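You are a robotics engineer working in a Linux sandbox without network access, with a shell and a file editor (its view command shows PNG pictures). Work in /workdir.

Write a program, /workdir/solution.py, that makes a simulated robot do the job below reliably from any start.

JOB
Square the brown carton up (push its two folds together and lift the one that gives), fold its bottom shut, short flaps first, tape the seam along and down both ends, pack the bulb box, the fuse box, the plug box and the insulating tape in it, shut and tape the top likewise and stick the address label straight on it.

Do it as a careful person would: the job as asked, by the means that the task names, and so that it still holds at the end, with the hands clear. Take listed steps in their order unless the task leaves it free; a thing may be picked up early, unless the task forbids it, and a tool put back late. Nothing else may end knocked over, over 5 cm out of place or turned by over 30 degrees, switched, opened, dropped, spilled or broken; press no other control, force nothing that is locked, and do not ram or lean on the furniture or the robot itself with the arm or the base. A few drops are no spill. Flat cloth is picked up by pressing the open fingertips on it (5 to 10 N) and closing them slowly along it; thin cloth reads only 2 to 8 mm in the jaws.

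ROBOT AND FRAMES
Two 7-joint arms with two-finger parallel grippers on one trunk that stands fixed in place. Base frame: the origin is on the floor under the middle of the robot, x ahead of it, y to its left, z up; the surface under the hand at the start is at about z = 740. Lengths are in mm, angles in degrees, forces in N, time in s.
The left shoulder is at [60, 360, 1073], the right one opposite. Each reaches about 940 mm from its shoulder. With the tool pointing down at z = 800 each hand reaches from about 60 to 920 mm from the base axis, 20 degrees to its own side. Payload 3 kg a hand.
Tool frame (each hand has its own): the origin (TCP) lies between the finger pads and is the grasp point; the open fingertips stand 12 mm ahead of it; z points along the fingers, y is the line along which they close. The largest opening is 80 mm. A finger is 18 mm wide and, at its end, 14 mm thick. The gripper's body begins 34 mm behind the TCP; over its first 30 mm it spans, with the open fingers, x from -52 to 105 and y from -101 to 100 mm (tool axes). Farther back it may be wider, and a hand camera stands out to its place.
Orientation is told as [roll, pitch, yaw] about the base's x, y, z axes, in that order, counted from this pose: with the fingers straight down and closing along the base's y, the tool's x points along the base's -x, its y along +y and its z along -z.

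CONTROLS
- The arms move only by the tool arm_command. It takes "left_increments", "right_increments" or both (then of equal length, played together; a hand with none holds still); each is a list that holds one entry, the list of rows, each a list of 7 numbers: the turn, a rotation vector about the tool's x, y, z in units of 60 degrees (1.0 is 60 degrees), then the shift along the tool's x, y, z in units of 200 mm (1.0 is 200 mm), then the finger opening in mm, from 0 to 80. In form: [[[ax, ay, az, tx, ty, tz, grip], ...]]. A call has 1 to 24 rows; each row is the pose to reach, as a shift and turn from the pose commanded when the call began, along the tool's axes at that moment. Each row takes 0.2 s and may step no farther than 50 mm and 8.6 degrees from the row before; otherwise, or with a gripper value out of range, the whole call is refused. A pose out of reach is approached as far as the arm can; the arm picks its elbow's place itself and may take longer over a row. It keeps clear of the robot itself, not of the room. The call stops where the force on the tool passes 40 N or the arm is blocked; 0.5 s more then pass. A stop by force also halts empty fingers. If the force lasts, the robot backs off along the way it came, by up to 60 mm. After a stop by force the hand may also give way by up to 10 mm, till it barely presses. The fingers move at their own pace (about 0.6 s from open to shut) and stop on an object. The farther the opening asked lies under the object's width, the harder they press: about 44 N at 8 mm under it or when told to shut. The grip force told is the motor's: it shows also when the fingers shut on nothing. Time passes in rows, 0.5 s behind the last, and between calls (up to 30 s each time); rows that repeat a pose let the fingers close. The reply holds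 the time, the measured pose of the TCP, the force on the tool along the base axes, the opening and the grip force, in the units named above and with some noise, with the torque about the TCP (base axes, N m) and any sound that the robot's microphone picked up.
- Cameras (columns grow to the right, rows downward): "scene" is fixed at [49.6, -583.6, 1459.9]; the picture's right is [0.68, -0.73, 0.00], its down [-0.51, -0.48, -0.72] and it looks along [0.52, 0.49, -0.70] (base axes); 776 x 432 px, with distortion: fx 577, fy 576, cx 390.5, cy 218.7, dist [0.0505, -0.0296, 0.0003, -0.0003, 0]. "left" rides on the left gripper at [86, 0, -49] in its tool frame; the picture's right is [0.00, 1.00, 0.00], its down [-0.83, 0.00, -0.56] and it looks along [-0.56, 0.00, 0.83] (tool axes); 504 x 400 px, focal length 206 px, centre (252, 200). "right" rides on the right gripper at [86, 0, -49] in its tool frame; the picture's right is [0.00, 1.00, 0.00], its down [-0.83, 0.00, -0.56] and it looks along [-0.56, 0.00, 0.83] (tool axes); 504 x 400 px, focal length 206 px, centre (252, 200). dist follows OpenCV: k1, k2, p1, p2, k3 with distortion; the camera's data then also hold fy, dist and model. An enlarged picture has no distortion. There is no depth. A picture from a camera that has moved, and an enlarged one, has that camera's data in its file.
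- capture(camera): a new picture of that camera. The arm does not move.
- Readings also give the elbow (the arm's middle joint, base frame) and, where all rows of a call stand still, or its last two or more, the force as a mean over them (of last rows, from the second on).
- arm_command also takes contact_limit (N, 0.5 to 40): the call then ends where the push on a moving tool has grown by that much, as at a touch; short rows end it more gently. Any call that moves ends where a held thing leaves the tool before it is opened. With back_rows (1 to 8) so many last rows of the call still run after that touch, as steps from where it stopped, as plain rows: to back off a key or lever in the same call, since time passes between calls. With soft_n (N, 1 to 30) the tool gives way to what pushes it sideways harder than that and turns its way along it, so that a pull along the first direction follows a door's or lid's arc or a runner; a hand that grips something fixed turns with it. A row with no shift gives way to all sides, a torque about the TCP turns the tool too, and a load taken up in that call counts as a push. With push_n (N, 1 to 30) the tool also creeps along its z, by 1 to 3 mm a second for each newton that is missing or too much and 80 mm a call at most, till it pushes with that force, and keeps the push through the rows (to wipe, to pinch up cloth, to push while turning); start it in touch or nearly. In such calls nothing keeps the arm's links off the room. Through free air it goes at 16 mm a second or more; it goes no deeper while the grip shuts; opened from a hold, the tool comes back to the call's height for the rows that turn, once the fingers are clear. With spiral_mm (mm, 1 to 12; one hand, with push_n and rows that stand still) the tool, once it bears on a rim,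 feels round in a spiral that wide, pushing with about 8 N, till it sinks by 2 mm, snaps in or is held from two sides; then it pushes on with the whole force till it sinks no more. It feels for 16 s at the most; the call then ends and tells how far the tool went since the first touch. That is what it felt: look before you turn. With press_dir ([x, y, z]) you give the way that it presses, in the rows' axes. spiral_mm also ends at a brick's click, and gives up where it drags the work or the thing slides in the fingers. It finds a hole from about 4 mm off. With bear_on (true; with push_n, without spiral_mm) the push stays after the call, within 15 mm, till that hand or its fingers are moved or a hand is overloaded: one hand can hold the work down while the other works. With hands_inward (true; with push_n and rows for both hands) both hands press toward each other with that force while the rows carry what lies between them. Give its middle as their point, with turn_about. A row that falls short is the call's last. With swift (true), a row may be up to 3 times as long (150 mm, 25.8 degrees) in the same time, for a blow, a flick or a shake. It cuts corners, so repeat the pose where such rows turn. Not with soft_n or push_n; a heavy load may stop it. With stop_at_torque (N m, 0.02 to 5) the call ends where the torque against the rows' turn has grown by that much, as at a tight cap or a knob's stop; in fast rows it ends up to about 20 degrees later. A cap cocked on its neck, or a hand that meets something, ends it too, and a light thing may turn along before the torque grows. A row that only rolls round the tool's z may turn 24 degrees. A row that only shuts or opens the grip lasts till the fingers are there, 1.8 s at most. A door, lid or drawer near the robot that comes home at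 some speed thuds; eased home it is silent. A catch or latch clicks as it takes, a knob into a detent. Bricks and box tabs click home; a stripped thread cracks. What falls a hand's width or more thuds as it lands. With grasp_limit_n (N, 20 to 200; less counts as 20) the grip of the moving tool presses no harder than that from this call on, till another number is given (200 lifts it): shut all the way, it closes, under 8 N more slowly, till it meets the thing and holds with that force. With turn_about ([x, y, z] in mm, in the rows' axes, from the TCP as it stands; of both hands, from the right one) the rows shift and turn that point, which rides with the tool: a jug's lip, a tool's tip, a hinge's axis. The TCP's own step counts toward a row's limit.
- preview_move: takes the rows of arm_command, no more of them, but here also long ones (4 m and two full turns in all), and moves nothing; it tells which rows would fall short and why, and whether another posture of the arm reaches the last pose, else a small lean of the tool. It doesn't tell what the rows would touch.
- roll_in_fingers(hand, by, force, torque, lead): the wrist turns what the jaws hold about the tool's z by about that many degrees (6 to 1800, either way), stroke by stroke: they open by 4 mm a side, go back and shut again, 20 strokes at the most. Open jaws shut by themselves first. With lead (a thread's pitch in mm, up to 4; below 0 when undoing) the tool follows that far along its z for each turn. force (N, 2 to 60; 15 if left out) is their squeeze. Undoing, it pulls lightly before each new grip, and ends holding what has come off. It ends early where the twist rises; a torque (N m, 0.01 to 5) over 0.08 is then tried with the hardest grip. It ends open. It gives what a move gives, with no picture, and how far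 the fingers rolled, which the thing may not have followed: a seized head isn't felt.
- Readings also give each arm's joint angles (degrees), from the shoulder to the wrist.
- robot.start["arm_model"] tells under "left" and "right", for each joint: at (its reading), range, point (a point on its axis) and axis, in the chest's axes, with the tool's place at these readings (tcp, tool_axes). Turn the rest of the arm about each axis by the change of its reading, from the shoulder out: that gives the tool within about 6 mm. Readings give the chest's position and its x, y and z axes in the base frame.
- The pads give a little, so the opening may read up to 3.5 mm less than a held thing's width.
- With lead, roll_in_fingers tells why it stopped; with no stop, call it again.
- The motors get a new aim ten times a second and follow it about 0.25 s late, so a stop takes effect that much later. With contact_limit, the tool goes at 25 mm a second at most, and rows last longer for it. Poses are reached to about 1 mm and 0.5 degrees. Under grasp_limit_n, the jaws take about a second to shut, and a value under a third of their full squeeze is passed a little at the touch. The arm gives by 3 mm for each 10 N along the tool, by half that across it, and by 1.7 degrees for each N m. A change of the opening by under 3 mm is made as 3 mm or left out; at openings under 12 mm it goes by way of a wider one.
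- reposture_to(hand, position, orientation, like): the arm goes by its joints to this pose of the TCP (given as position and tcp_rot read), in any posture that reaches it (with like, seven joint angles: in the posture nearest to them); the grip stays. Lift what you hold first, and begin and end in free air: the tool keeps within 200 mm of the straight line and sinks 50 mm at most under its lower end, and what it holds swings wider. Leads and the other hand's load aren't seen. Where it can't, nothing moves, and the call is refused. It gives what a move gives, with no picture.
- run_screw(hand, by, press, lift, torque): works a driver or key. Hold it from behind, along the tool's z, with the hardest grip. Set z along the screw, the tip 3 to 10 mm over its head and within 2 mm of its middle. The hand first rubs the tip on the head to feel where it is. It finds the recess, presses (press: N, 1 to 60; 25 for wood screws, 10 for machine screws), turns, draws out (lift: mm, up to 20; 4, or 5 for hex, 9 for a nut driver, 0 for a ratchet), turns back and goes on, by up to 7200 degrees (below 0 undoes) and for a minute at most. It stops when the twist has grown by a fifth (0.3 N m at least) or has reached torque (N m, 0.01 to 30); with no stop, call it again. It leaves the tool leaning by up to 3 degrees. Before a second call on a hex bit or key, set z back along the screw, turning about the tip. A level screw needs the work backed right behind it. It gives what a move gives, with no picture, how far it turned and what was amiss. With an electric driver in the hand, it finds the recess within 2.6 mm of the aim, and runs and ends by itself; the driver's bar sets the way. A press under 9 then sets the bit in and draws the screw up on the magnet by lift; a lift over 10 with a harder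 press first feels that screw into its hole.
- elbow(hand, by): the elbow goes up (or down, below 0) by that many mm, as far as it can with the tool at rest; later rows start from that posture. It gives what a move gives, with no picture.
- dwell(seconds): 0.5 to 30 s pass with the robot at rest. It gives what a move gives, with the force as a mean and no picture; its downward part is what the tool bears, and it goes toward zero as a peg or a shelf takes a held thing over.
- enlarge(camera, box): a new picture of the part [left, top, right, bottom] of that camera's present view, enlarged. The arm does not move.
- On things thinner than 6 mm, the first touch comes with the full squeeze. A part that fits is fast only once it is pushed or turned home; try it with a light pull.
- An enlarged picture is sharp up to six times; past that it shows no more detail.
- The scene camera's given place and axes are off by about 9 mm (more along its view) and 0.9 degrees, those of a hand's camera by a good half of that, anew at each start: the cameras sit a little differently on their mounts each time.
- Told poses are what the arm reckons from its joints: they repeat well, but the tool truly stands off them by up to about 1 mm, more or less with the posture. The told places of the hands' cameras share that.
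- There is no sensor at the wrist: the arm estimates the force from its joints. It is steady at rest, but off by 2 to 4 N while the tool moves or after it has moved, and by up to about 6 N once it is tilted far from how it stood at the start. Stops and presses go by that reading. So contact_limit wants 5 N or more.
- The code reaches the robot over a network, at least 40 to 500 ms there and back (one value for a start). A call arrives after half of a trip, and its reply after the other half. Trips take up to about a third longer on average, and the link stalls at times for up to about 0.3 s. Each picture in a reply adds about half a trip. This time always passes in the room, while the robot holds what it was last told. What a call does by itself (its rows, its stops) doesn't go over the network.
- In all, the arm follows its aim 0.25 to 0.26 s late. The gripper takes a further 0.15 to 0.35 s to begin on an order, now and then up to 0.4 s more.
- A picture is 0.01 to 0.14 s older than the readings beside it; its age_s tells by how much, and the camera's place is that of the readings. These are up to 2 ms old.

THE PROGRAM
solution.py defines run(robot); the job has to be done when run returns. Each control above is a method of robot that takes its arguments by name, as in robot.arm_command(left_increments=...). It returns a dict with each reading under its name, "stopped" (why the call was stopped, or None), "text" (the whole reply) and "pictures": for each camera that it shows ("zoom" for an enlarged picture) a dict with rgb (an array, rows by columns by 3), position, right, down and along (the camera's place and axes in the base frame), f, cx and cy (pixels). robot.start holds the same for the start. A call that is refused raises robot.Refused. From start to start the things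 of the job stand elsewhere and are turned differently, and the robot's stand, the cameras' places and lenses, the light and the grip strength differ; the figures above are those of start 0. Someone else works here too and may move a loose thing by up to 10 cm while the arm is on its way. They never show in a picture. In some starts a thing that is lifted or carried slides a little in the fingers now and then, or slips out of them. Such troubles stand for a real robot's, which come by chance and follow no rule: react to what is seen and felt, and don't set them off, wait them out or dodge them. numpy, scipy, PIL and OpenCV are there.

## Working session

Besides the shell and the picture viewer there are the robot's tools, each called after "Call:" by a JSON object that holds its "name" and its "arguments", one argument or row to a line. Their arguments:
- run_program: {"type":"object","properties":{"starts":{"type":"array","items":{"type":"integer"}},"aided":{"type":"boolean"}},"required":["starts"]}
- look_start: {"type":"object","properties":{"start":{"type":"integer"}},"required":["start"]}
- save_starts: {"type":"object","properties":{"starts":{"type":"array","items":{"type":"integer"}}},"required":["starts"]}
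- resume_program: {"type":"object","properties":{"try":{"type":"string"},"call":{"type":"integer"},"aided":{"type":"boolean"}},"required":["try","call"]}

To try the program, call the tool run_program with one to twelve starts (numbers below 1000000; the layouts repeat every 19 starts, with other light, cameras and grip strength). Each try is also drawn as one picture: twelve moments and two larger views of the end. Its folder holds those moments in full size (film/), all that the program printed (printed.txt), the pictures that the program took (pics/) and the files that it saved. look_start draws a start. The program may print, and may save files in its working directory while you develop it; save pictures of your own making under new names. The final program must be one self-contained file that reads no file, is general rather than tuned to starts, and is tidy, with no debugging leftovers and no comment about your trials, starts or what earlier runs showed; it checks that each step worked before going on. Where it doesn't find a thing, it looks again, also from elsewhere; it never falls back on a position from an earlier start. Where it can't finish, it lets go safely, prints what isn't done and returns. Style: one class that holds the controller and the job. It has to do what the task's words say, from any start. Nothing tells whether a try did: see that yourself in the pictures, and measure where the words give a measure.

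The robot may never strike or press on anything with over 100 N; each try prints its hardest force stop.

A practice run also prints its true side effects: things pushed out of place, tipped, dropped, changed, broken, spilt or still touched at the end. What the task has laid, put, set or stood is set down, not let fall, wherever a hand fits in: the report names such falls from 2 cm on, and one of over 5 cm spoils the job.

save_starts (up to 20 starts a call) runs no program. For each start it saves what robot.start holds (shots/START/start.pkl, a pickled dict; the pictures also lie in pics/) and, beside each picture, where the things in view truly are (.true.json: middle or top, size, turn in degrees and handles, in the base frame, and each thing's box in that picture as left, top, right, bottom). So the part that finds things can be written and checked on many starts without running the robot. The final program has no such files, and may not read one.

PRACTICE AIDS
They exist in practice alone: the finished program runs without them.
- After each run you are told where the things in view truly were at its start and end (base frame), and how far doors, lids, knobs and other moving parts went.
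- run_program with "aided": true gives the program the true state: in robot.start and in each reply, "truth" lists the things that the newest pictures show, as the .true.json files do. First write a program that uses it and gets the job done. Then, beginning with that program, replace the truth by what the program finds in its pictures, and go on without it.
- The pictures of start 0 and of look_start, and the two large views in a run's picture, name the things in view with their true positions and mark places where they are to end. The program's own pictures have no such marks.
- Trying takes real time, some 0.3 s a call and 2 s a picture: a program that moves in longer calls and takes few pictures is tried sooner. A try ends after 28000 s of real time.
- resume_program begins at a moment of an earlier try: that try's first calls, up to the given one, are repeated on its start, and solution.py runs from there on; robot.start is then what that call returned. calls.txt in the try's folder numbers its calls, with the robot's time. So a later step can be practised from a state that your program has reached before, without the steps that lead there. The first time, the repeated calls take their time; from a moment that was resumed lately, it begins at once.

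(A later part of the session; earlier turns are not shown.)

```bash
cd /workdir; cat src/a_head.py src/b_motion.py
```

```text
"""Erects a flat carton, packs it, tapes it and labels it, with two arms.

Lengths are in mm, angles in degrees.  A pose is (position, axes, finger opening).  A place is
(x, y, yaw) on the table.  A solid is (centre, axes, half sizes, colour, number of sides).
"""
import functools
import itertools
import re

import cv2
import numpy as np
from scipy.spatial.transform import Rotation

TABLE = 740.0
AHEAD, LEFT, UP = np.eye(3)
ORIGIN = np.zeros(3)
FINGERS_DOWN = np.diag([-1.0, 1.0, -1.0])
HANDS = ('left', 'right')
SIDE = {'left': 1, 'right': -1}

# The hand camera in the tool frame: its place, and its right, down and along as columns.
CAMERA_AT = np.array([86.0, 0.0, -49.0])
CAMERA_AXES = np.array([[0.0, -0.8269, -0.5623], [1.0, 0.0, 0.0], [0.0, -0.5623, 0.8269]])

# Mean and spread of log(red / green) and log(blue / green).
COLOURS = {
    'kraft': (0.21, -0.40, 0.11, 0.14), 'wood': (0.60, -0.60, 0.14, 0.35),
    'white': (0.01, -0.07, 0.08, 0.08), 'slate': (-0.12, 0.10, 0.14, 0.16),
    'yellow': (0.15, -1.05, 0.12, 0.35), 'red': (0.88, -0.15, 0.35, 0.13),
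    'blue': (-0.45, 0.40, 0.22, 0.18), 'green': (-0.62, -0.60, 0.30, 0.25),
    'orange': (0.43, -0.85, 0.10, 0.25),
}

# The carton: inner half sizes, card thickness, half heights of the walls, lengths of the flaps.
HALF_LENGTH, HALF_WIDTH, CARD = 110.0, 75.0, 3.5
LONG_WALL, SHORT_WALL, LONG_FLAP, SHORT_FLAP = 50.5, 46.5, 75.0, 77.0
MIDDLE_LEVEL = {'lying': TABLE + HALF_WIDTH + CARD, 'inverted': TABLE + LONG_WALL + LONG_FLAP,
                'on end': TABLE + HALF_LENGTH + CARD, 'upright': TABLE + LONG_WALL + CARD / 2}
OPEN, SPREAD, SPRUNG, SHUT = (0, 0, 0, 0), (-52, 0, -52, 0), (51, 90, 51, 90), (90, 90, 90, 90)

# Size and colour of what is packed.
GOODS = {
    'bulb box': ((85, 40, 40), 'yellow'), 'fuse box': ((66, 42, 24), 'red'),
    'plug box': ((60, 52, 40), 'blue'), 'insulating tape': ((54, 54, 19), 'green'),
}
# Where each goes in the carton: how far left of its middle, on what, and how long it may lie across.
SLOTS = {'bulb box': (-29, None, 85), 'fuse box': (-32, 'bulb box', 66),
         'plug box': (45, None, 54), 'insulating tape': (42, 'plug box', 54)}
LABEL_LEVEL, LABEL_ASIDE = TABLE + 75, 36.0

# The tape gun, in the frame of a hand that comes square on its handle: its roller, and spheres (x, y, z, radius)
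# that fill it.  Its seat is how it lies in the jaws: shifted along x and z, and pitched.  It is taken at the
# pitch to which its weight would turn it.
GUN_SEAT = np.array([22.8, -7.0, 17.3])
ROLLER, ROLLER_RADIUS, HANDLE = np.array([-194.2, -36.5, 0.0]), 12.0, 22.0
ROLLER_OUT = HALF_LENGTH + CARD + ROLLER_RADIUS
GUN_SPHERES = np.array([(-91, 27, 0, 56), (-160, -15, 0, 28), (-188, -32, 0, 20), (45, 0, 0, 18), (88, 0, 0, 18)])

# A comfortable posture, the spread of the postures that are tried, and where an idle hand waits.
EASY_POSTURE = np.array([0.0, -10, 0, 125, 0, 65, -20])
POSTURE_SPREAD = np.array([45.0, 30, 45, 15, 85, 30, 70])
PARKED = {hand: (np.array([330.0, 560 * SIDE[hand], 1130]), FINGERS_DOWN, 80) for hand in HANDS}
ARM, UPPER_ARM, FOREARM, WRIST, WRIST_AND_HAND = np.s_[:11, :6, 6:12, 10:11, 11:]
TRUNK = (np.array([[0.0, 0, 900]]), np.array([150.0]))
NO_LOAD = np.zeros((0, 4))
NO_GO = 100


def vec(*values):
    return np.array(values, float)


def unit(v):
    return v / np.linalg.norm(v)


def sin(deg):
    return np.sin(np.radians(deg))


def cos(deg):
    return np.cos(np.radians(deg))


def wrap(deg, period=360):
    return (deg + period / 2) % period - period / 2


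def heading(deg):
    return vec(cos(deg), sin(deg), 0)


def about(axis, deg):
    return Rotation.from_rotvec(np.radians(deg) * np.asarray(axis, float)).as_matrix()


def yawed(deg):
    return np.array([[cos(deg), -sin(deg), 0], [sin(deg), cos(deg), 0], [0, 0, 1]])


def axes_from(z, y):
    return np.column_stack([np.cross(y, z), y, z])


def roll_pitch_yaw(turn):
    yaw = np.degrees(np.arctan2(turn[1, 0], turn[0, 0]))
    rest = yawed(-yaw) @ turn
    return np.r_[np.degrees(np.arctan2((-rest[1, 2], -rest[2, 0]), (rest[1, 1], rest[0, 0]))), yaw]


def angle_between(first, second):
    return np.degrees(np.arccos(np.clip((np.sum(first * second) - 1) / 2, -1, 1)))


def solid(centre, half, axes=np.eye(3), colour=None, sides=4):
    return vec(*centre), axes, vec(*half), colour, sides


def moved(solids, origin, axes):
    return [(origin + axes @ c, axes @ a, *rest) for c, a, *rest in solids]


def placed(solids, place):
    return moved(solids, vec(place[0], place[1], TABLE), yawed(place[2]))


def stacked(solids):
    return (np.array([s[i] for s in solids]) for i in range(3))


def carton_shape(stance, skew=0.0, flaps=OPEN):
    """The carton's panels over the origin.  The flaps (long, short, long, short) are the upper
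    ones, as angles from open toward shut.  Its length runs along x unless it stands on end."""
    width = HALF_WIDTH * vec(sin(skew), cos(skew), 0)
    length = vec(HALF_LENGTH, 0, 0)
    corners = [-length - width, length - width, length + width, width - length]
    lower = 90 if stance in ('on end', 'upright') else 0
    panels = []
    for i in range(4):
        start, end = corners[i], corners[(i + 1) % 4]
        along, half = unit(end - start), np.linalg.norm(end - start) / 2
        inward = np.cross(UP, along)
        middle = (start + end) / 2 - inward * CARD / 2
        hinge, flap = (SHORT_WALL, SHORT_FLAP) if i % 2 else (LONG_WALL, LONG_FLAP)
        panels.append(solid(middle, (half, CARD / 2, hinge), axes_from(UP, inward), 'kraft'))
        for way, angle in ((1, flaps[i]), (-1, lower)):
            tip = way * UP * cos(angle) + inward * sin(angle)
            panels.append(solid(middle + way * hinge * UP + tip * flap / 2, (half - 2, CARD / 2, flap / 2),
                                axes_from(tip, np.cross(tip, along)), 'kraft'))
    if stance == 'lying':
        return moved(panels, UP * (width[1] + CARD), about(AHEAD, 90))
    return moved(panels, UP * (MIDDLE_LEVEL[stance] - TABLE), about(LEFT, -90 if stance == 'on end' else 0))


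def goods_shape(name, size):
    return [solid(UP * size[2] / 2, vec(*size) / 2, colour=GOODS[name][1], sides=24 if 'tape' in name else 4)]


def gun_shape(side=1):
    """The tape gun on its plate, from a spot on its handle: handle, roll, hub, nose.  Or with the plate on top."""
    if side < 0:
        return [solid((-42, 0, 21), (55, 9, 15), colour='red'),
                solid((90, -24.5, 26), (53, 53, 25), colour='orange', sides=24),
                solid((80, -10, 54), (67, 33, 1)), solid((175, 22, 29), (34, 24, 29))]
    return [solid((-33, 0, 29), (64, 9, 15), colour='red'),
            solid((90, 24.5, 27.5), (53, 53, 25), colour='orange', sides=24),
            solid((90, 24.5, 52.8), (38, 38, 0.2), colour='red', sides=24),
            solid((175, -22, 29), (34, 24, 29))]


def held_gun_shape(seat):
    """The tape gun in the tool frame."""
    axes = about(LEFT, seat[2]) @ FINGERS_DOWN
    return moved(gun_shape(), vec(seat[0], 0, seat[1]) - 29 * axes[:, 2], axes)


def label_shape():
    """The label, its length along x, and the feeder under it."""
    return [solid((0, 0, LABEL_LEVEL - TABLE), (57, 38, 0.2), colour='white'),
            solid((26, 0, 37), (59, 60, 37))]


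def ways_to_lie(name):
    """How a loose thing can lie, the usual way first: a size with the height last, or the gun's upper side."""
    if name not in GOODS:
        return [1, -1] if name == 'tape gun' else [None]
    size = GOODS[name][0]
    others = {other for other in itertools.permutations(size) if other[0] >= other[1]} - {size}
    return [size] + sorted(others) * name.endswith('box')


def leaflet_shape():
    """The standing leaflet, from the middle of its foot; it leans toward x."""
    lean = about(LEFT, 28.5)
    return [solid(lean @ vec(1, 0, 151), (1, 210.5, 151), lean, 'white')]


# What stands beside and behind the leaflet is kept clear of as a whole.
BACK_OF_DESK = [solid((260, 610, 160), (300, 400, 160)), solid((290, -610, 45), (300, 400, 45)),
                solid((330, 0, 400), (100, 1000, 400))]


def prism(sides):
    """Corners, and normals of the side faces, of a prism of half size one."""
    turns = np.arange(sides) * 360 / sides
    radius = 2 ** 0.5 if sides == 4 else 1
    corners = radius * np.column_stack([cos(turns - 180 / sides), sin(turns - 180 / sides)])
    return corners, np.column_stack([cos(turns), sin(turns)])


def ray_depths(eye, points, solids):
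    """Where the ray to each point enters each solid, as a share of the way; inf where it misses."""
    centres, axes, halves = stacked(solids)
    halves = halves * np.array([[1, 1, 1] if s[4] == 4 else [0.85, 0.85, 1] for s in solids])
    origin = np.einsum('sji,sj->si', axes, eye - centres)
    way = np.einsum('sji,nj->nsi', axes, points - eye) + 1e-9
    one, two = (-halves - origin) / way, (halves - origin) / way
    enter, leave = np.minimum(one, two).max(-1), np.maximum(one, two).min(-1)
    return np.where((enter < leave) & (leave > 0), enter, np.inf)


def gaps(points, solids):
    """Distance of each point from the nearest solid."""
    least = np.full(points.shape[:-1], np.inf)
    for centre, axes, half, _, sides in solids:
        local = (points - centre) @ axes
        out = np.abs(local) - half
        if sides > 4:
            out = np.stack([np.hypot(local[..., 0], local[..., 1]) - half[0], out[..., 2]], -1)
        outside = np.maximum(out, 0)
        least = np.minimum(least, np.sqrt((outside * outside).sum(-1)) + np.minimum(out.max(-1), 0))
    return least


def corners_of(solids):
    signs = np.array(list(itertools.product((-1, 1), repeat=3)))
    return np.vstack([centre + signs * half @ axes.T for centre, axes, half, _, _ in solids])


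def bounds(solids):
    low, high = corners_of(solids).min(0), corners_of(solids).max(0)
    return solid((low + high) / 2, (high - low) / 2)


def hand_spheres(opening):
    """Spheres (x, y, z, radius) that fill the hand, its camera and its wrist, in the tool frame."""
    spheres = [(-42, 0, -62, 22), (92, 0, -66, 21), (55, 0, -82, 10), (0, 0, -130, 48), (0, 0, -185, 52),
               (0, 0, -240, 52)]
    spheres += [(0, y, z, 21) for y in np.linspace(-84, 84, 7) for z in (-55, -82)]
    for k in (-1, 1):
        spheres += [(0, k * (opening / 2 + 5), 3, 10), (0, k * (opening / 2 + 14), -22, 12),
                    (0, k * 92, -46, 15), (0, k * 70, -130, 26)]
    return np.array(spheres)


def hand_points(opening):
    """Points on the edges of the hand's body, its block, its camera and its fingers, in the tool frame."""
    boxes = [((-20, -104, -100), (20, 104, -34)), ((-55, -17, -80), (-31, 17, -44)), ((74, -14, -82), (111, 14, -49)),
             ((-44, -30, -200), (44, 30, -110))]
    for k in (-1, 1):
        boxes += [((-9, k * opening / 2, -8), (9, k * (opening / 2 + 13), 12)),
                  ((-10, k * opening / 2, -34), (10, k * (opening / 2 + 24), -22))]
    return np.array([point for low, high in boxes for point in itertools.product(
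        *(np.linspace(a, b, int(abs(b - a) / 25) + 2) for a, b in zip(low, high)))])


def penalty(value, good, bad):
    """Nothing while a value is on the good side, 10 at the bad mark, and very much beyond that."""
    share = np.maximum((good - value) / (good - bad), 0)
    return 10 * np.minimum(share, 3) ** 2 + 100 * (share > 1)


def rows_between(start, leg, step, turn):
    """Steps of the hands from their poses through those of a leg, all hands in time."""
    paths = {hand: leg[hand] for hand in HANDS if hand in leg}
    rows, last = {hand: [] for hand in paths}, dict(start)
    for i in range(max(len(path) for path in paths.values())):
        goals = {hand: path[min(i, len(path) - 1)] for hand, path in paths.items()}
        count = int(max(max(np.linalg.norm(goal[0] - last[hand][0]) / step,
                            angle_between(goal[1], last[hand][1]) / turn) for hand, goal in goals.items()) + 0.999)
        for hand, (position, axes, opening) in goals.items():
            swing = Rotation.from_matrix(last[hand][1].T @ axes).as_rotvec()
            rows[hand] += [(last[hand][0] + share * (position - last[hand][0]),
                            last[hand][1] @ Rotation.from_rotvec(share * swing).as_matrix(), opening)
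                           for share in np.linspace(0, 1, max(count, 1) + 1)[1:]]
        last.update(goals)
    return rows


def increment(start, pose):
    """A row of arm_command."""
    turn = np.degrees(Rotation.from_matrix(start[1].T @ pose[1]).as_rotvec())
    return np.r_[turn / 60, (pose[0] - start[0]) @ start[1] / 200, pose[2]].tolist()


def pose_at(pose, place):
    """A pose that was laid out round the origin, for a place."""
    return vec(place[0], place[1], 0) + yawed(place[2]) @ pose[0], yawed(place[2]) @ pose[1], pose[2]


def at_place(legs, place):
    return [{key: [pose_at(pose, place) for pose in value] if key in HANDS else value for key, value in leg.items()}
            for leg in legs]


def touching(point, axes, spot, opening):
    """The pose that brings a spot of the tool frame to a point."""
    return point - axes @ spot, axes, opening


def shifted(pose, shift, opening=None):
    return pose[0] + shift, pose[1], pose[2] if opening is None else opening


def leaning(hand, lean):
    """Fingers down and closing along y, with the hand leaning out to its own side."""
    return about(AHEAD, -SIDE[hand] * lean) @ FINGERS_DOWN


def both(pose_of, rows, **pace):
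    """A leg in which both hands go through pose_of(hand, *row)."""
    return dict({hand: [pose_of(hand, *row) for row in rows] for hand in HANDS}, **pace)


class Packer:
    """The controller of both arms and their cameras, and the job."""

    def __init__(self, robot):
        self.robot = robot
        self.now = robot.start
        self.rng = np.random.default_rng(1)
        self.chains = {hand: self.chain_of(robot.start, hand) for hand in HANDS}
        self.aim = {hand: (*self.pose(hand), min(self.opening(hand), 80)) for hand in HANDS}
        self.trail = []
        self.loads = {hand: NO_LOAD for hand in HANDS}
        self.held = None
        self.mounts = {hand: np.zeros(6) for hand in HANDS}
        self.lens = {hand: {key: robot.start['pictures'][hand][key] for key in ('f', 'cx', 'cy')} for hand in HANDS}
        self.things = {}
        self.places = {}
        self.lies = {name: ways_to_lie(name)[0] for name in (*GOODS, 'tape gun')}
        self.desk = None
        self.stance, self.skew, self.flaps = 'lying', 88.0, np.zeros(4)
        self.seat, self.gun_home = GUN_SEAT, None
        self.strokes = self.strokes_seen = self.rips = 0
        self.packed, self.jumbled, self.packing_side = set(), False, 1
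        self.label_taken = False

    # ------------------------------------------------------------------ moving

    def pose(self, hand):
        turn = Rotation.from_euler('xyz', self.now[hand + '_tcp_rot'], degrees=True)
        return vec(*self.now[hand + '_position']), turn.as_matrix() @ FINGERS_DOWN
< truncated lines 354-439 >
...in self.forward(hand, angles[None])[:2])
        turn = roll_pitch_yaw(axes @ FINGERS_DOWN)
        self.now = self.robot.reposture_to(hand=hand, position=position.tolist(), orientation=turn.tolist(),
                                           like=angles.tolist())
        reached = self.pose(hand) if self.now['stopped'] else (position, axes)
        self.aim = dict(self.aim, **{hand: (*reached, self.aim[hand][2])})
        self.trail = []
        if self.now['stopped']:
            raise RuntimeError(self.now['stopped'])

    def stage(self, legs, but=('carton',)):
        """Brings the hands to the first poses of the legs, in postures from which they can run them,
        clear of all things but the named ones.  An idle hand is parked."""
        postures = {}
        if legs:
            (cost,), (postures,) = self.rate(legs, [ORIGIN], 150, True, but)
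            if cost >= NO_GO:
                raise RuntimeError('no posture of the arms fits')
        firsts = {hand: next((leg[hand][0] for leg in legs if hand in leg), PARKED[hand]) for hand in HANDS}
        goals = {hand: postures[hand] if hand in postures else self.parked(hand) for hand in HANDS}
        for attempt in range(4):
            try:
                for hand, route in self.routes(goals, attempt):
                    for angles in route:
                        last = np.allclose(angles, goals[hand])
                        if np.abs(angles - self.angles(hand)).max() > 4 or (last and hand in postures):
                            self.reposture(hand, angles, firsts[hand] if last else None)
                return
            except self.robot.Refused:
                continue
        raise RuntimeError('no free way for the arms')

    def routes(self, goals, caution):
        """Routes for both arms, one after the other; with caution, by way of a parked arm and of detours."""
        start = {hand: self.angles(hand) for hand in HANDS}

        def gap(hand, angles, other):
            return self.gap_between(self.arm_spheres(hand, angles), self.arm_spheres(HANDS[hand == 'left'], other))

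        needed = min(60, gap('left', goals['left'], goals['right']) - 5)
        plans = [[(first, start[first], goals[first], start[second]), (second, start[second], goals[second], goals[first])]
                 for first, second in (HANDS, HANDS[::-1]) if not caution]
        for first, second in (HANDS, HANDS[::-1])[::-1 if caution % 2 else 1]:
            aside = self.parked(first)
            plans.append([(first, start[first], aside, start[second]), (second, start[second], goals[second], aside),
                          (first, aside, goals[first], goals[second])])
        for plan in plans:
            if all(gap(hand, goal, other) > needed for hand, _, goal, other in plan):
                routes = [(move[0], self.route(*move, caution > 1)) for move in plan]
                if all(route for _, route in routes):
                    return routes
        raise RuntimeError('no free way for the arms')

    def perform(self, legs, but=('carton',)):
        self.stage(legs, but)
        self.play(legs)

    # ------------------------------------------------------------------ planning

    @staticmethod
    def chain_of(start, hand):
        model, chest, origin = start['arm_model'][hand], np.array(start['chest axes']), vec(*start['chest position'])
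        axes = np.array([unit(axis @ chest) for axis in np.array(model['axis'])])
        crosses = np.array([np.cross(np.eye(3), axis) for axis in axes])
        return {'at': vec(*model['at']), 'axes': axes, 'points': origin + np.array(model['point']) @ chest,
                'crosses': crosses, 'squares': crosses @ crosses, 'range': np.array(model['range']).T,
                'tcp': origin + vec(*model['tcp']) @ chest, 'tool': (np.array(model['tool_axes']) @ chest).T}

    def forward(self, hand, angles):
        """For many postures: the tool's position and axes, and each joint's axis and a point on it."""
        chain = self.chains[hand]
        change = (angles - chain['at'])[..., None, None]
        turns = np.eye(3) + sin(change) * chain['crosses'] + (1 - cos(change)) * chain['squares']
        turn, shift = np.tile(np.eye(3), (len(angles), 1, 1)), 0
        axes, points = [], []
        for i in range(7):
            axes.append(turn @ chain['axes'][i])
            points.append(turn @ chain['points'][i] + shift)
            turn = turn @ turns[:, i]
            shift = points[-1] - turn @ chain['points'][i]
        return turn @ chain['tcp'] + shift, turn @ chain['tool'], np.stack(axes, 1), np.stack(points, 1)

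    def toward(self, hand, angles, positions, frames):
        """One least-change step of many postures toward their poses, and how far off they were."""
        tcp, tool, axes, points = self.forward(hand, angles)
        turn = frames @ tool.transpose(0, 2, 1)
        swing = (turn[:, [2, 0, 1], [1, 2, 0]] - turn[:, [1, 2, 0], [2, 0, 1]]) / 2
        size = np.linalg.norm(swing, axis=1, keepdims=True) + 1e-9
        swing *= np.arctan2(size, (np.trace(turn, axis1=1, axis2=2)[:, None] - 1) / 2) / size
        error = np.hstack([(positions - tcp) / 300, swing])
        slopes = np.concatenate([np.cross(axes, tcp[:, None] - points) / 300, axes], 2)
        change = (slopes @ np.linalg.solve(slopes.transpose(0, 2, 1) @ slopes + 1e-4 * np.eye(6), error[..., None]))
        change = np.degrees(change[..., 0])
        change /= np.maximum(np.abs(change).max(1, keepdims=True) / 30, 1)
        return angles + change, 300 * np.linalg.norm(error, axis=1)

    def arm_spheres(self, hand, angles):
        """Centres and radii of spheres that fill the arm from its base out, the hand and its load."""
        tcp, tool, axes, joints = self.forward(hand, angles.reshape(-1, 7))
        shoulder, bend, elbow, wrist = (joints[:, i] for i in (0, 2, 3, 5))
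        links = [shoulder - 240 * UP, shoulder - 120 * UP, shoulder - 76 * axes[:, 1], shoulder + 76 * axes[:, 1],
                 (shoulder + bend) / 2, bend, elbow - 50 * axes[:, 3], elbow + 50 * axes[:, 3]]
        links += [wrist + share * (elbow - wrist) for share in (0.65, 0.3, 0)]
        links += [wrist + 0.15 * (elbow - wrist) + 75 * axes[:, 5]]
        spheres = np.vstack([hand_spheres(60), self.loads[hand]])
        centres = np.concatenate([np.stack(links, 1), tcp[:, None] + spheres[:, :3] @ tool.transpose(0, 2, 1)], 1)
        radii = np.r_[72, 72, 72, 72, 70, 70, 60, 60, 60, 58, 64, 50, spheres[:, 3]]
        return centres.reshape(angles.shape[:-1] + (-1, 3)), radii

    @staticmethod
    def part_of(spheres, part):
        return spheres[0][..., part, :], spheres[1][part]

    def own_gap(self, spheres):
        return np.minimum(self.gap_between(self.part_of(spheres, UPPER_ARM), self.part_of(spheres, WRIST_AND_HAND)),
                          self.gap_between(self.part_of(spheres, WRIST), TRUNK))

    @staticmethod
    def gap_between(one, other):
        """Least gap between two sets of spheres, each (centres, radii)."""
        squares = ((one[0] ** 2).sum(-1)[..., None] + (other[0] ** 2).sum(-1)[..., None, :]
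                   - 2 * one[0] @ np.swapaxes(other[0], -1, -2))
        return (np.sqrt(np.maximum(squares, 0)) - one[1][:, None] - other[1]).min((-1, -2))

    def obstacles(self, *but):
        return [part for name, solids in self.things.items() if name not in but for part in solids]

    def postures_for(self, hand, positions, frames, tries, but):
        """Postures from which the arm follows each of many paths.  Gives for each its path's number,
        its cost, and the joint angles on the way."""
        low, high = self.chains[hand]['range']
        seeds = EASY_POSTURE + POSTURE_SPREAD * np.random.default_rng(2).normal(size=(tries, 7))
        seeds[:2] = self.angles(hand), EASY_POSTURE
        owners = np.repeat(np.arange(positions.shape[1]), tries)
        angles = np.tile(seeds, (positions.shape[1], 1))
        for _ in range(16):
            angles, off = self.toward(hand, np.clip(angles, low + 8, high - 8), positions[0, owners], frames[0, owners])
        found = np.flatnonzero(off < 2)
        found = found[np.unique(np.column_stack([owners, angles // 12])[found], axis=0, return_index=True)[1]]
        owners, way, worst = owners[found], [angles[found]], np.zeros(len(found))
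        for position, frame in zip(positions[1:], frames[1:]):
            angles, _ = self.toward(hand, way[-1], position[owners], frame[owners])
            angles, off = self.toward(hand, angles, position[owners], frame[owners])
            way.append(angles)
            worst = np.maximum(worst, off)
        way = np.array(way)
        costs = (penalty(np.minimum(way - low - vec(0, 0, 0, 12, 0, 0, 0), high - way).min((0, 2)), 18, 2)
                 + penalty(np.abs(np.diff(way, axis=0, prepend=way[:1])).max((0, 2)), 20, 40) + NO_GO * (worst > 20)
                 + 0.3 * (((way - EASY_POSTURE) / POSTURE_SPREAD) ** 2).mean(0).sum(1))
        fit = costs < NO_GO
        owners, costs, way = owners[fit], costs[fit], way[:, fit]
        if len(owners):
            spheres = self.arm_spheres(hand, way[::2])
            centres, radii = self.part_of(spheres, FOREARM)
            room = np.minimum(gaps(centres, self.obstacles(*but)), centres[..., 2] - TABLE) - radii
            costs += penalty(room.min((0, 2)), 45, 5) + penalty(self.own_gap(spheres).min(0), 55, 12)
        return owners, costs, way

    def rate(self, legs, places, tries=16, from_here=False, but=('carton',)):
        """What it costs to run the legs at each of the places, and the best postures to begin from."""
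        rows = {hand: [next(leg[hand][0] for leg in legs if hand in leg)]
                for hand in HANDS if any(hand in leg for leg in legs)}
        for leg in legs:
            start = {hand: path[-1] for hand, path in rows.items()}
            steps = rows_between(start, {hand: leg.get(hand, [start[hand]]) for hand in rows}, 15, 4)
            count = len(next(iter(steps.values())))
            for i in range(count):
                apart = max(max(np.linalg.norm(steps[hand][i][0] - path[-1][0]) / 45,
                                angle_between(steps[hand][i][1], path[-1][1]) / 10) for hand, path in rows.items())
                if apart > (1 if i < count - 1 else 0.2):
                    for hand, path in rows.items():
                        path.append(steps[hand][i])
        turns = np.array([yawed(place[2]) for place in places])
        costs, paths = np.zeros(len(places)), {}
        for hand, path in rows.items():
            positions = np.array([turns @ pose[0] for pose in path]) + np.asarray(places) * (1, 1, 0)
            paths[hand] = positions, np.array([turns @ pose[1] for pose in path])
            room = np.inf
            for position, frame, pose in zip(*paths[hand], path):
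                spheres = np.vstack([hand_spheres(pose[2]), self.loads[hand]])
                centres = position[:, None] + spheres[:, :3] @ frame.transpose(0, 2, 1)
                room = np.minimum(room, (gaps(centres, self.obstacles(*but)) - spheres[:, 3]).min(1))
            costs += penalty(room, 25, 1)
        if len(rows) == 2:
            spheres = hand_spheres(80)
            left, right = (np.array([p + spheres[:, :3] @ a.T for p, a, _ in rows[hand]]) for hand in HANDS)
            costs += penalty(self.gap_between((left, spheres[:, 3]), (right, spheres[:, 3])).min(), 20, 0)
        clear = np.flatnonzero(costs < NO_GO)
        best = [None] * len(places)
        if not len(clear):
            return costs, best
        choices = {hand: self.postures_for(hand, p[:, clear], f[:, clear], tries, but) for hand, (p, f) in paths.items()}
        for number, index in enumerate(clear):
            options = {}
            for hand, (owners, cost, way) in choices.items():
                mine = np.flatnonzero(owners == number)
                cost = cost[mine] + from_here * 0.01 * np.abs(way[0, mine] - self.angles(hand)).max(1)
                order = cost.argsort()[:12 if from_here else 4]
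                options[hand] = cost[order], way[:, mine[order]]
            if min(len(cost) for cost, _ in options.values()) == 0:
                costs[index] += 3 * NO_GO
                continue
            total = next(iter(options.values()))[0]
            if len(options) == 2:
                left = self.arm_spheres('left', options['left'][1][::2, :, None])
                right = self.arm_spheres('right', options['right'][1][::2, None])
                gap = np.minimum(self.gap_between(self.part_of(left, ARM), right),
                                 self.gap_between(left, self.part_of(right, ARM))).min(0)
                total = options['left'][0][:, None] + options['right'][0] + penalty(gap, 90, 35)
            picks = np.unravel_index(total.argmin(), total.shape)
            costs[index] += total.min()
            best[index] = {hand: options[hand][1][0, pick] for hand, pick in zip(options, picks)}
        return costs, best

    def parked(self, hand):
        angles = EASY_POSTURE[None]
        for _ in range(12):
            angles, _ = self.toward(hand, angles, PARKED[hand][0][None], PARKED[hand][1][None])
        return angles[0]

    def route(self, hand, start, goal, other, detour):
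        """Postures, a short way apart, that lead to the goal clear of everything; None if there are none."""
        other = self.arm_spheres(HANDS[hand == 'left'], other)
        low, high = self.chains[hand]['range']

        def room(angles):
            spheres = self.arm_spheres(hand, angles)
            centres, radii = self.part_of(spheres, np.s_[FOREARM.start:])
            free = np.minimum(gaps(centres, self.obstacles()), centres[..., 2] - TABLE - 20) - radii
            return np.stack([free.min(-1), self.own_gap(spheres) - 15, self.gap_between(spheres, other) - 25], -1)

        needed = np.minimum(room(np.array([start, goal])).min(0) - 3, 35)
        vias = ((start + goal) / 2)[None]
        for spread in (0, 15, 30, 45)[detour:]:
            if spread:
                middles = np.where(self.rng.random((120, 1)) < 0.7, (start + goal) / 2, self.parked(hand))
                vias = np.clip(middles + spread * self.rng.normal(size=(120, 7)), low + 12, high - 12)
            shares = np.linspace(0, 1, 14)[:, None, None]
            ways = np.concatenate([start + shares * (vias - start), vias + shares * (goal - vias)])
            lengths = np.linalg.norm(vias - start, axis=1) + np.linalg.norm(goal - vias, axis=1)
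            lengths[(room(ways) < needed).any((0, 2))] = np.inf
            if np.isfinite(lengths.min()):
                stops = [start, vias[lengths.argmin()], goal] if spread else [start, goal]
                stride = 25 if len(self.loads[hand]) else 45
                return [angles for one, two in zip(stops, stops[1:])
                        for angles in np.linspace(one, two, int(np.abs(two - one).max() / stride) + 2)[1:]]
        return None
```

```bash
cd /workdir; sed -n 24,116p src/b_motion.py
```

```text
    def pose(self, hand):
        turn = Rotation.from_euler('xyz', self.now[hand + '_tcp_rot'], degrees=True)
        return vec(*self.now[hand + '_position']), turn.as_matrix() @ FINGERS_DOWN

    def angles(self, hand):
        return vec(*self.now[hand + '_joint angles'])

    def opening(self, hand):
        return self.now[hand + '_gripper_width']

    def move(self, step=30, turn=7, hold=0, wait=0, options=None, **paths):
        """Runs one leg: the hands through their poses, then rows at rest.  False if it was cut short."""
        paths = rows_between(self.aim, paths, step, turn)
        rows = [dict(self.aim, **dict(zip(paths, poses))) for poses in zip(*paths.values())]
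        rows += rows[-1:] * hold
        for first in range(0, len(rows), 24):
            batch = rows[first:first + 24]
            increments = {hand + '_increments': [[increment(self.aim[hand], row[hand]) for row in batch]]
                          for hand in paths}
            self.now = self.robot.arm_command(**increments, **(options or {}))
            self.rips += len(re.findall(r'\brip\b', self.now['text']))
            if self.now['stopped'] or 'out of reach' in self.now['text']:
                last = np.argmin([sum(np.linalg.norm(row[hand][0] - self.pose(hand)[0]) for hand in paths)
                                  for row in batch])
                self.trail += [self.aim] + batch[:last]
                self.aim = dict(self.aim, **{hand: (*self.pose(hand), batch[last][hand][2]) for hand in paths})
                return False
            self.trail += [self.aim] + batch[:-1]
            self.aim = batch[-1]
        if wait:
            self.now = self.robot.dwell(seconds=wait)
        return True

    def play(self, legs):
        """Runs the legs.  If the last of several is out of reach, each hand goes as far as it can."""
        for leg in legs:
            if self.move(**leg):
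                continue
            if self.now['stopped'] or leg is legs[0] or leg is not legs[-1]:
                raise RuntimeError(self.now['stopped'] or 'a pose is out of reach')
            for hand in leg.keys() & HANDS:
                if not self.move(**{hand: leg[hand]}):
                    self.move(**{hand: [shifted(self.aim[hand], 80 * UP)]})

    def grip(self, hand, opening, **options):
        self.play([{hand: [shifted(self.aim[hand], 0, opening)], 'hold': 4, 'options': options}])

    def lower(self, hand, pose, limit, step=8):
        """Moves to a pose unless something is in the way.  The joints' friction can feign a touch, so one counts
        only if it is felt again at the same spot."""
        for again in range(5):
            before = self.aim[hand][0]
            if self.move(step=step, hold=2, options={'contact_limit': limit + 3 * bool(again)}, **{hand: [pose]}):
                return True
            if again and np.linalg.norm(self.aim[hand][0] - before) < 4:
                break
            step = 3
        return False

    def feel(self, hand, poses, felt):
        """Steps through the poses till felt(change of the force, change of the opening).  Gives that pose's number."""
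        force, opening = vec(*self.now[hand + '_force']), self.opening(hand)
        for number, pose in enumerate(poses):
            self.play([{hand: [pose], 'step': 3, 'hold': 2}])
            if felt(self.now[hand + '_force'] - force, self.opening(hand) - opening):
                return number
        raise RuntimeError('the hand feels nothing where it should')

    def retrace(self):
        """Takes the hands back along the way they came since they were staged."""
        for _, rows in itertools.groupby(self.trail[::-1], lambda row: [row[hand][2] for hand in HANDS]):
            rows = list(rows)
            self.move(hold=3, **{hand: [shifted(self.aim[hand], 0, rows[0][hand][2])] for hand in HANDS})
            if not self.move(**{hand: [row[hand] for row in rows] for hand in HANDS}):
                self.rise()
                break
        self.trail = []

    def rise(self):
        """Takes the hands a little off the carton and straight up."""
        for hand in HANDS[::-1]:
            pose = self.aim[hand]
            if self.part_of(self.arm_spheres(hand, self.angles(hand)), WRIST_AND_HAND)[0][:, 2].min() < 1040:
                away = 15 * unit((pose[0] - self.places['carton']) * (1, 1, 0))
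                self.move(step=10, **{hand: [shifted(pose, away), shifted(pose, away + 150 * UP)]})
        self.trail = []

    def reposture(self, hand, angles, pose=None):
        position, axes = pose[:2] if pose else (part[0] for part in self.forward(hand, angles[None])[:2])
        turn = roll_pitch_yaw(axes @ FINGERS_DOWN)
        self.now = self.robot.reposture_to(hand=hand, position=position.tolist(), orientation=turn.tolist(),
                                           like=angles.tolist())
        reached = self.pose(hand) if self.now['stopped'] else (position, axes)
```

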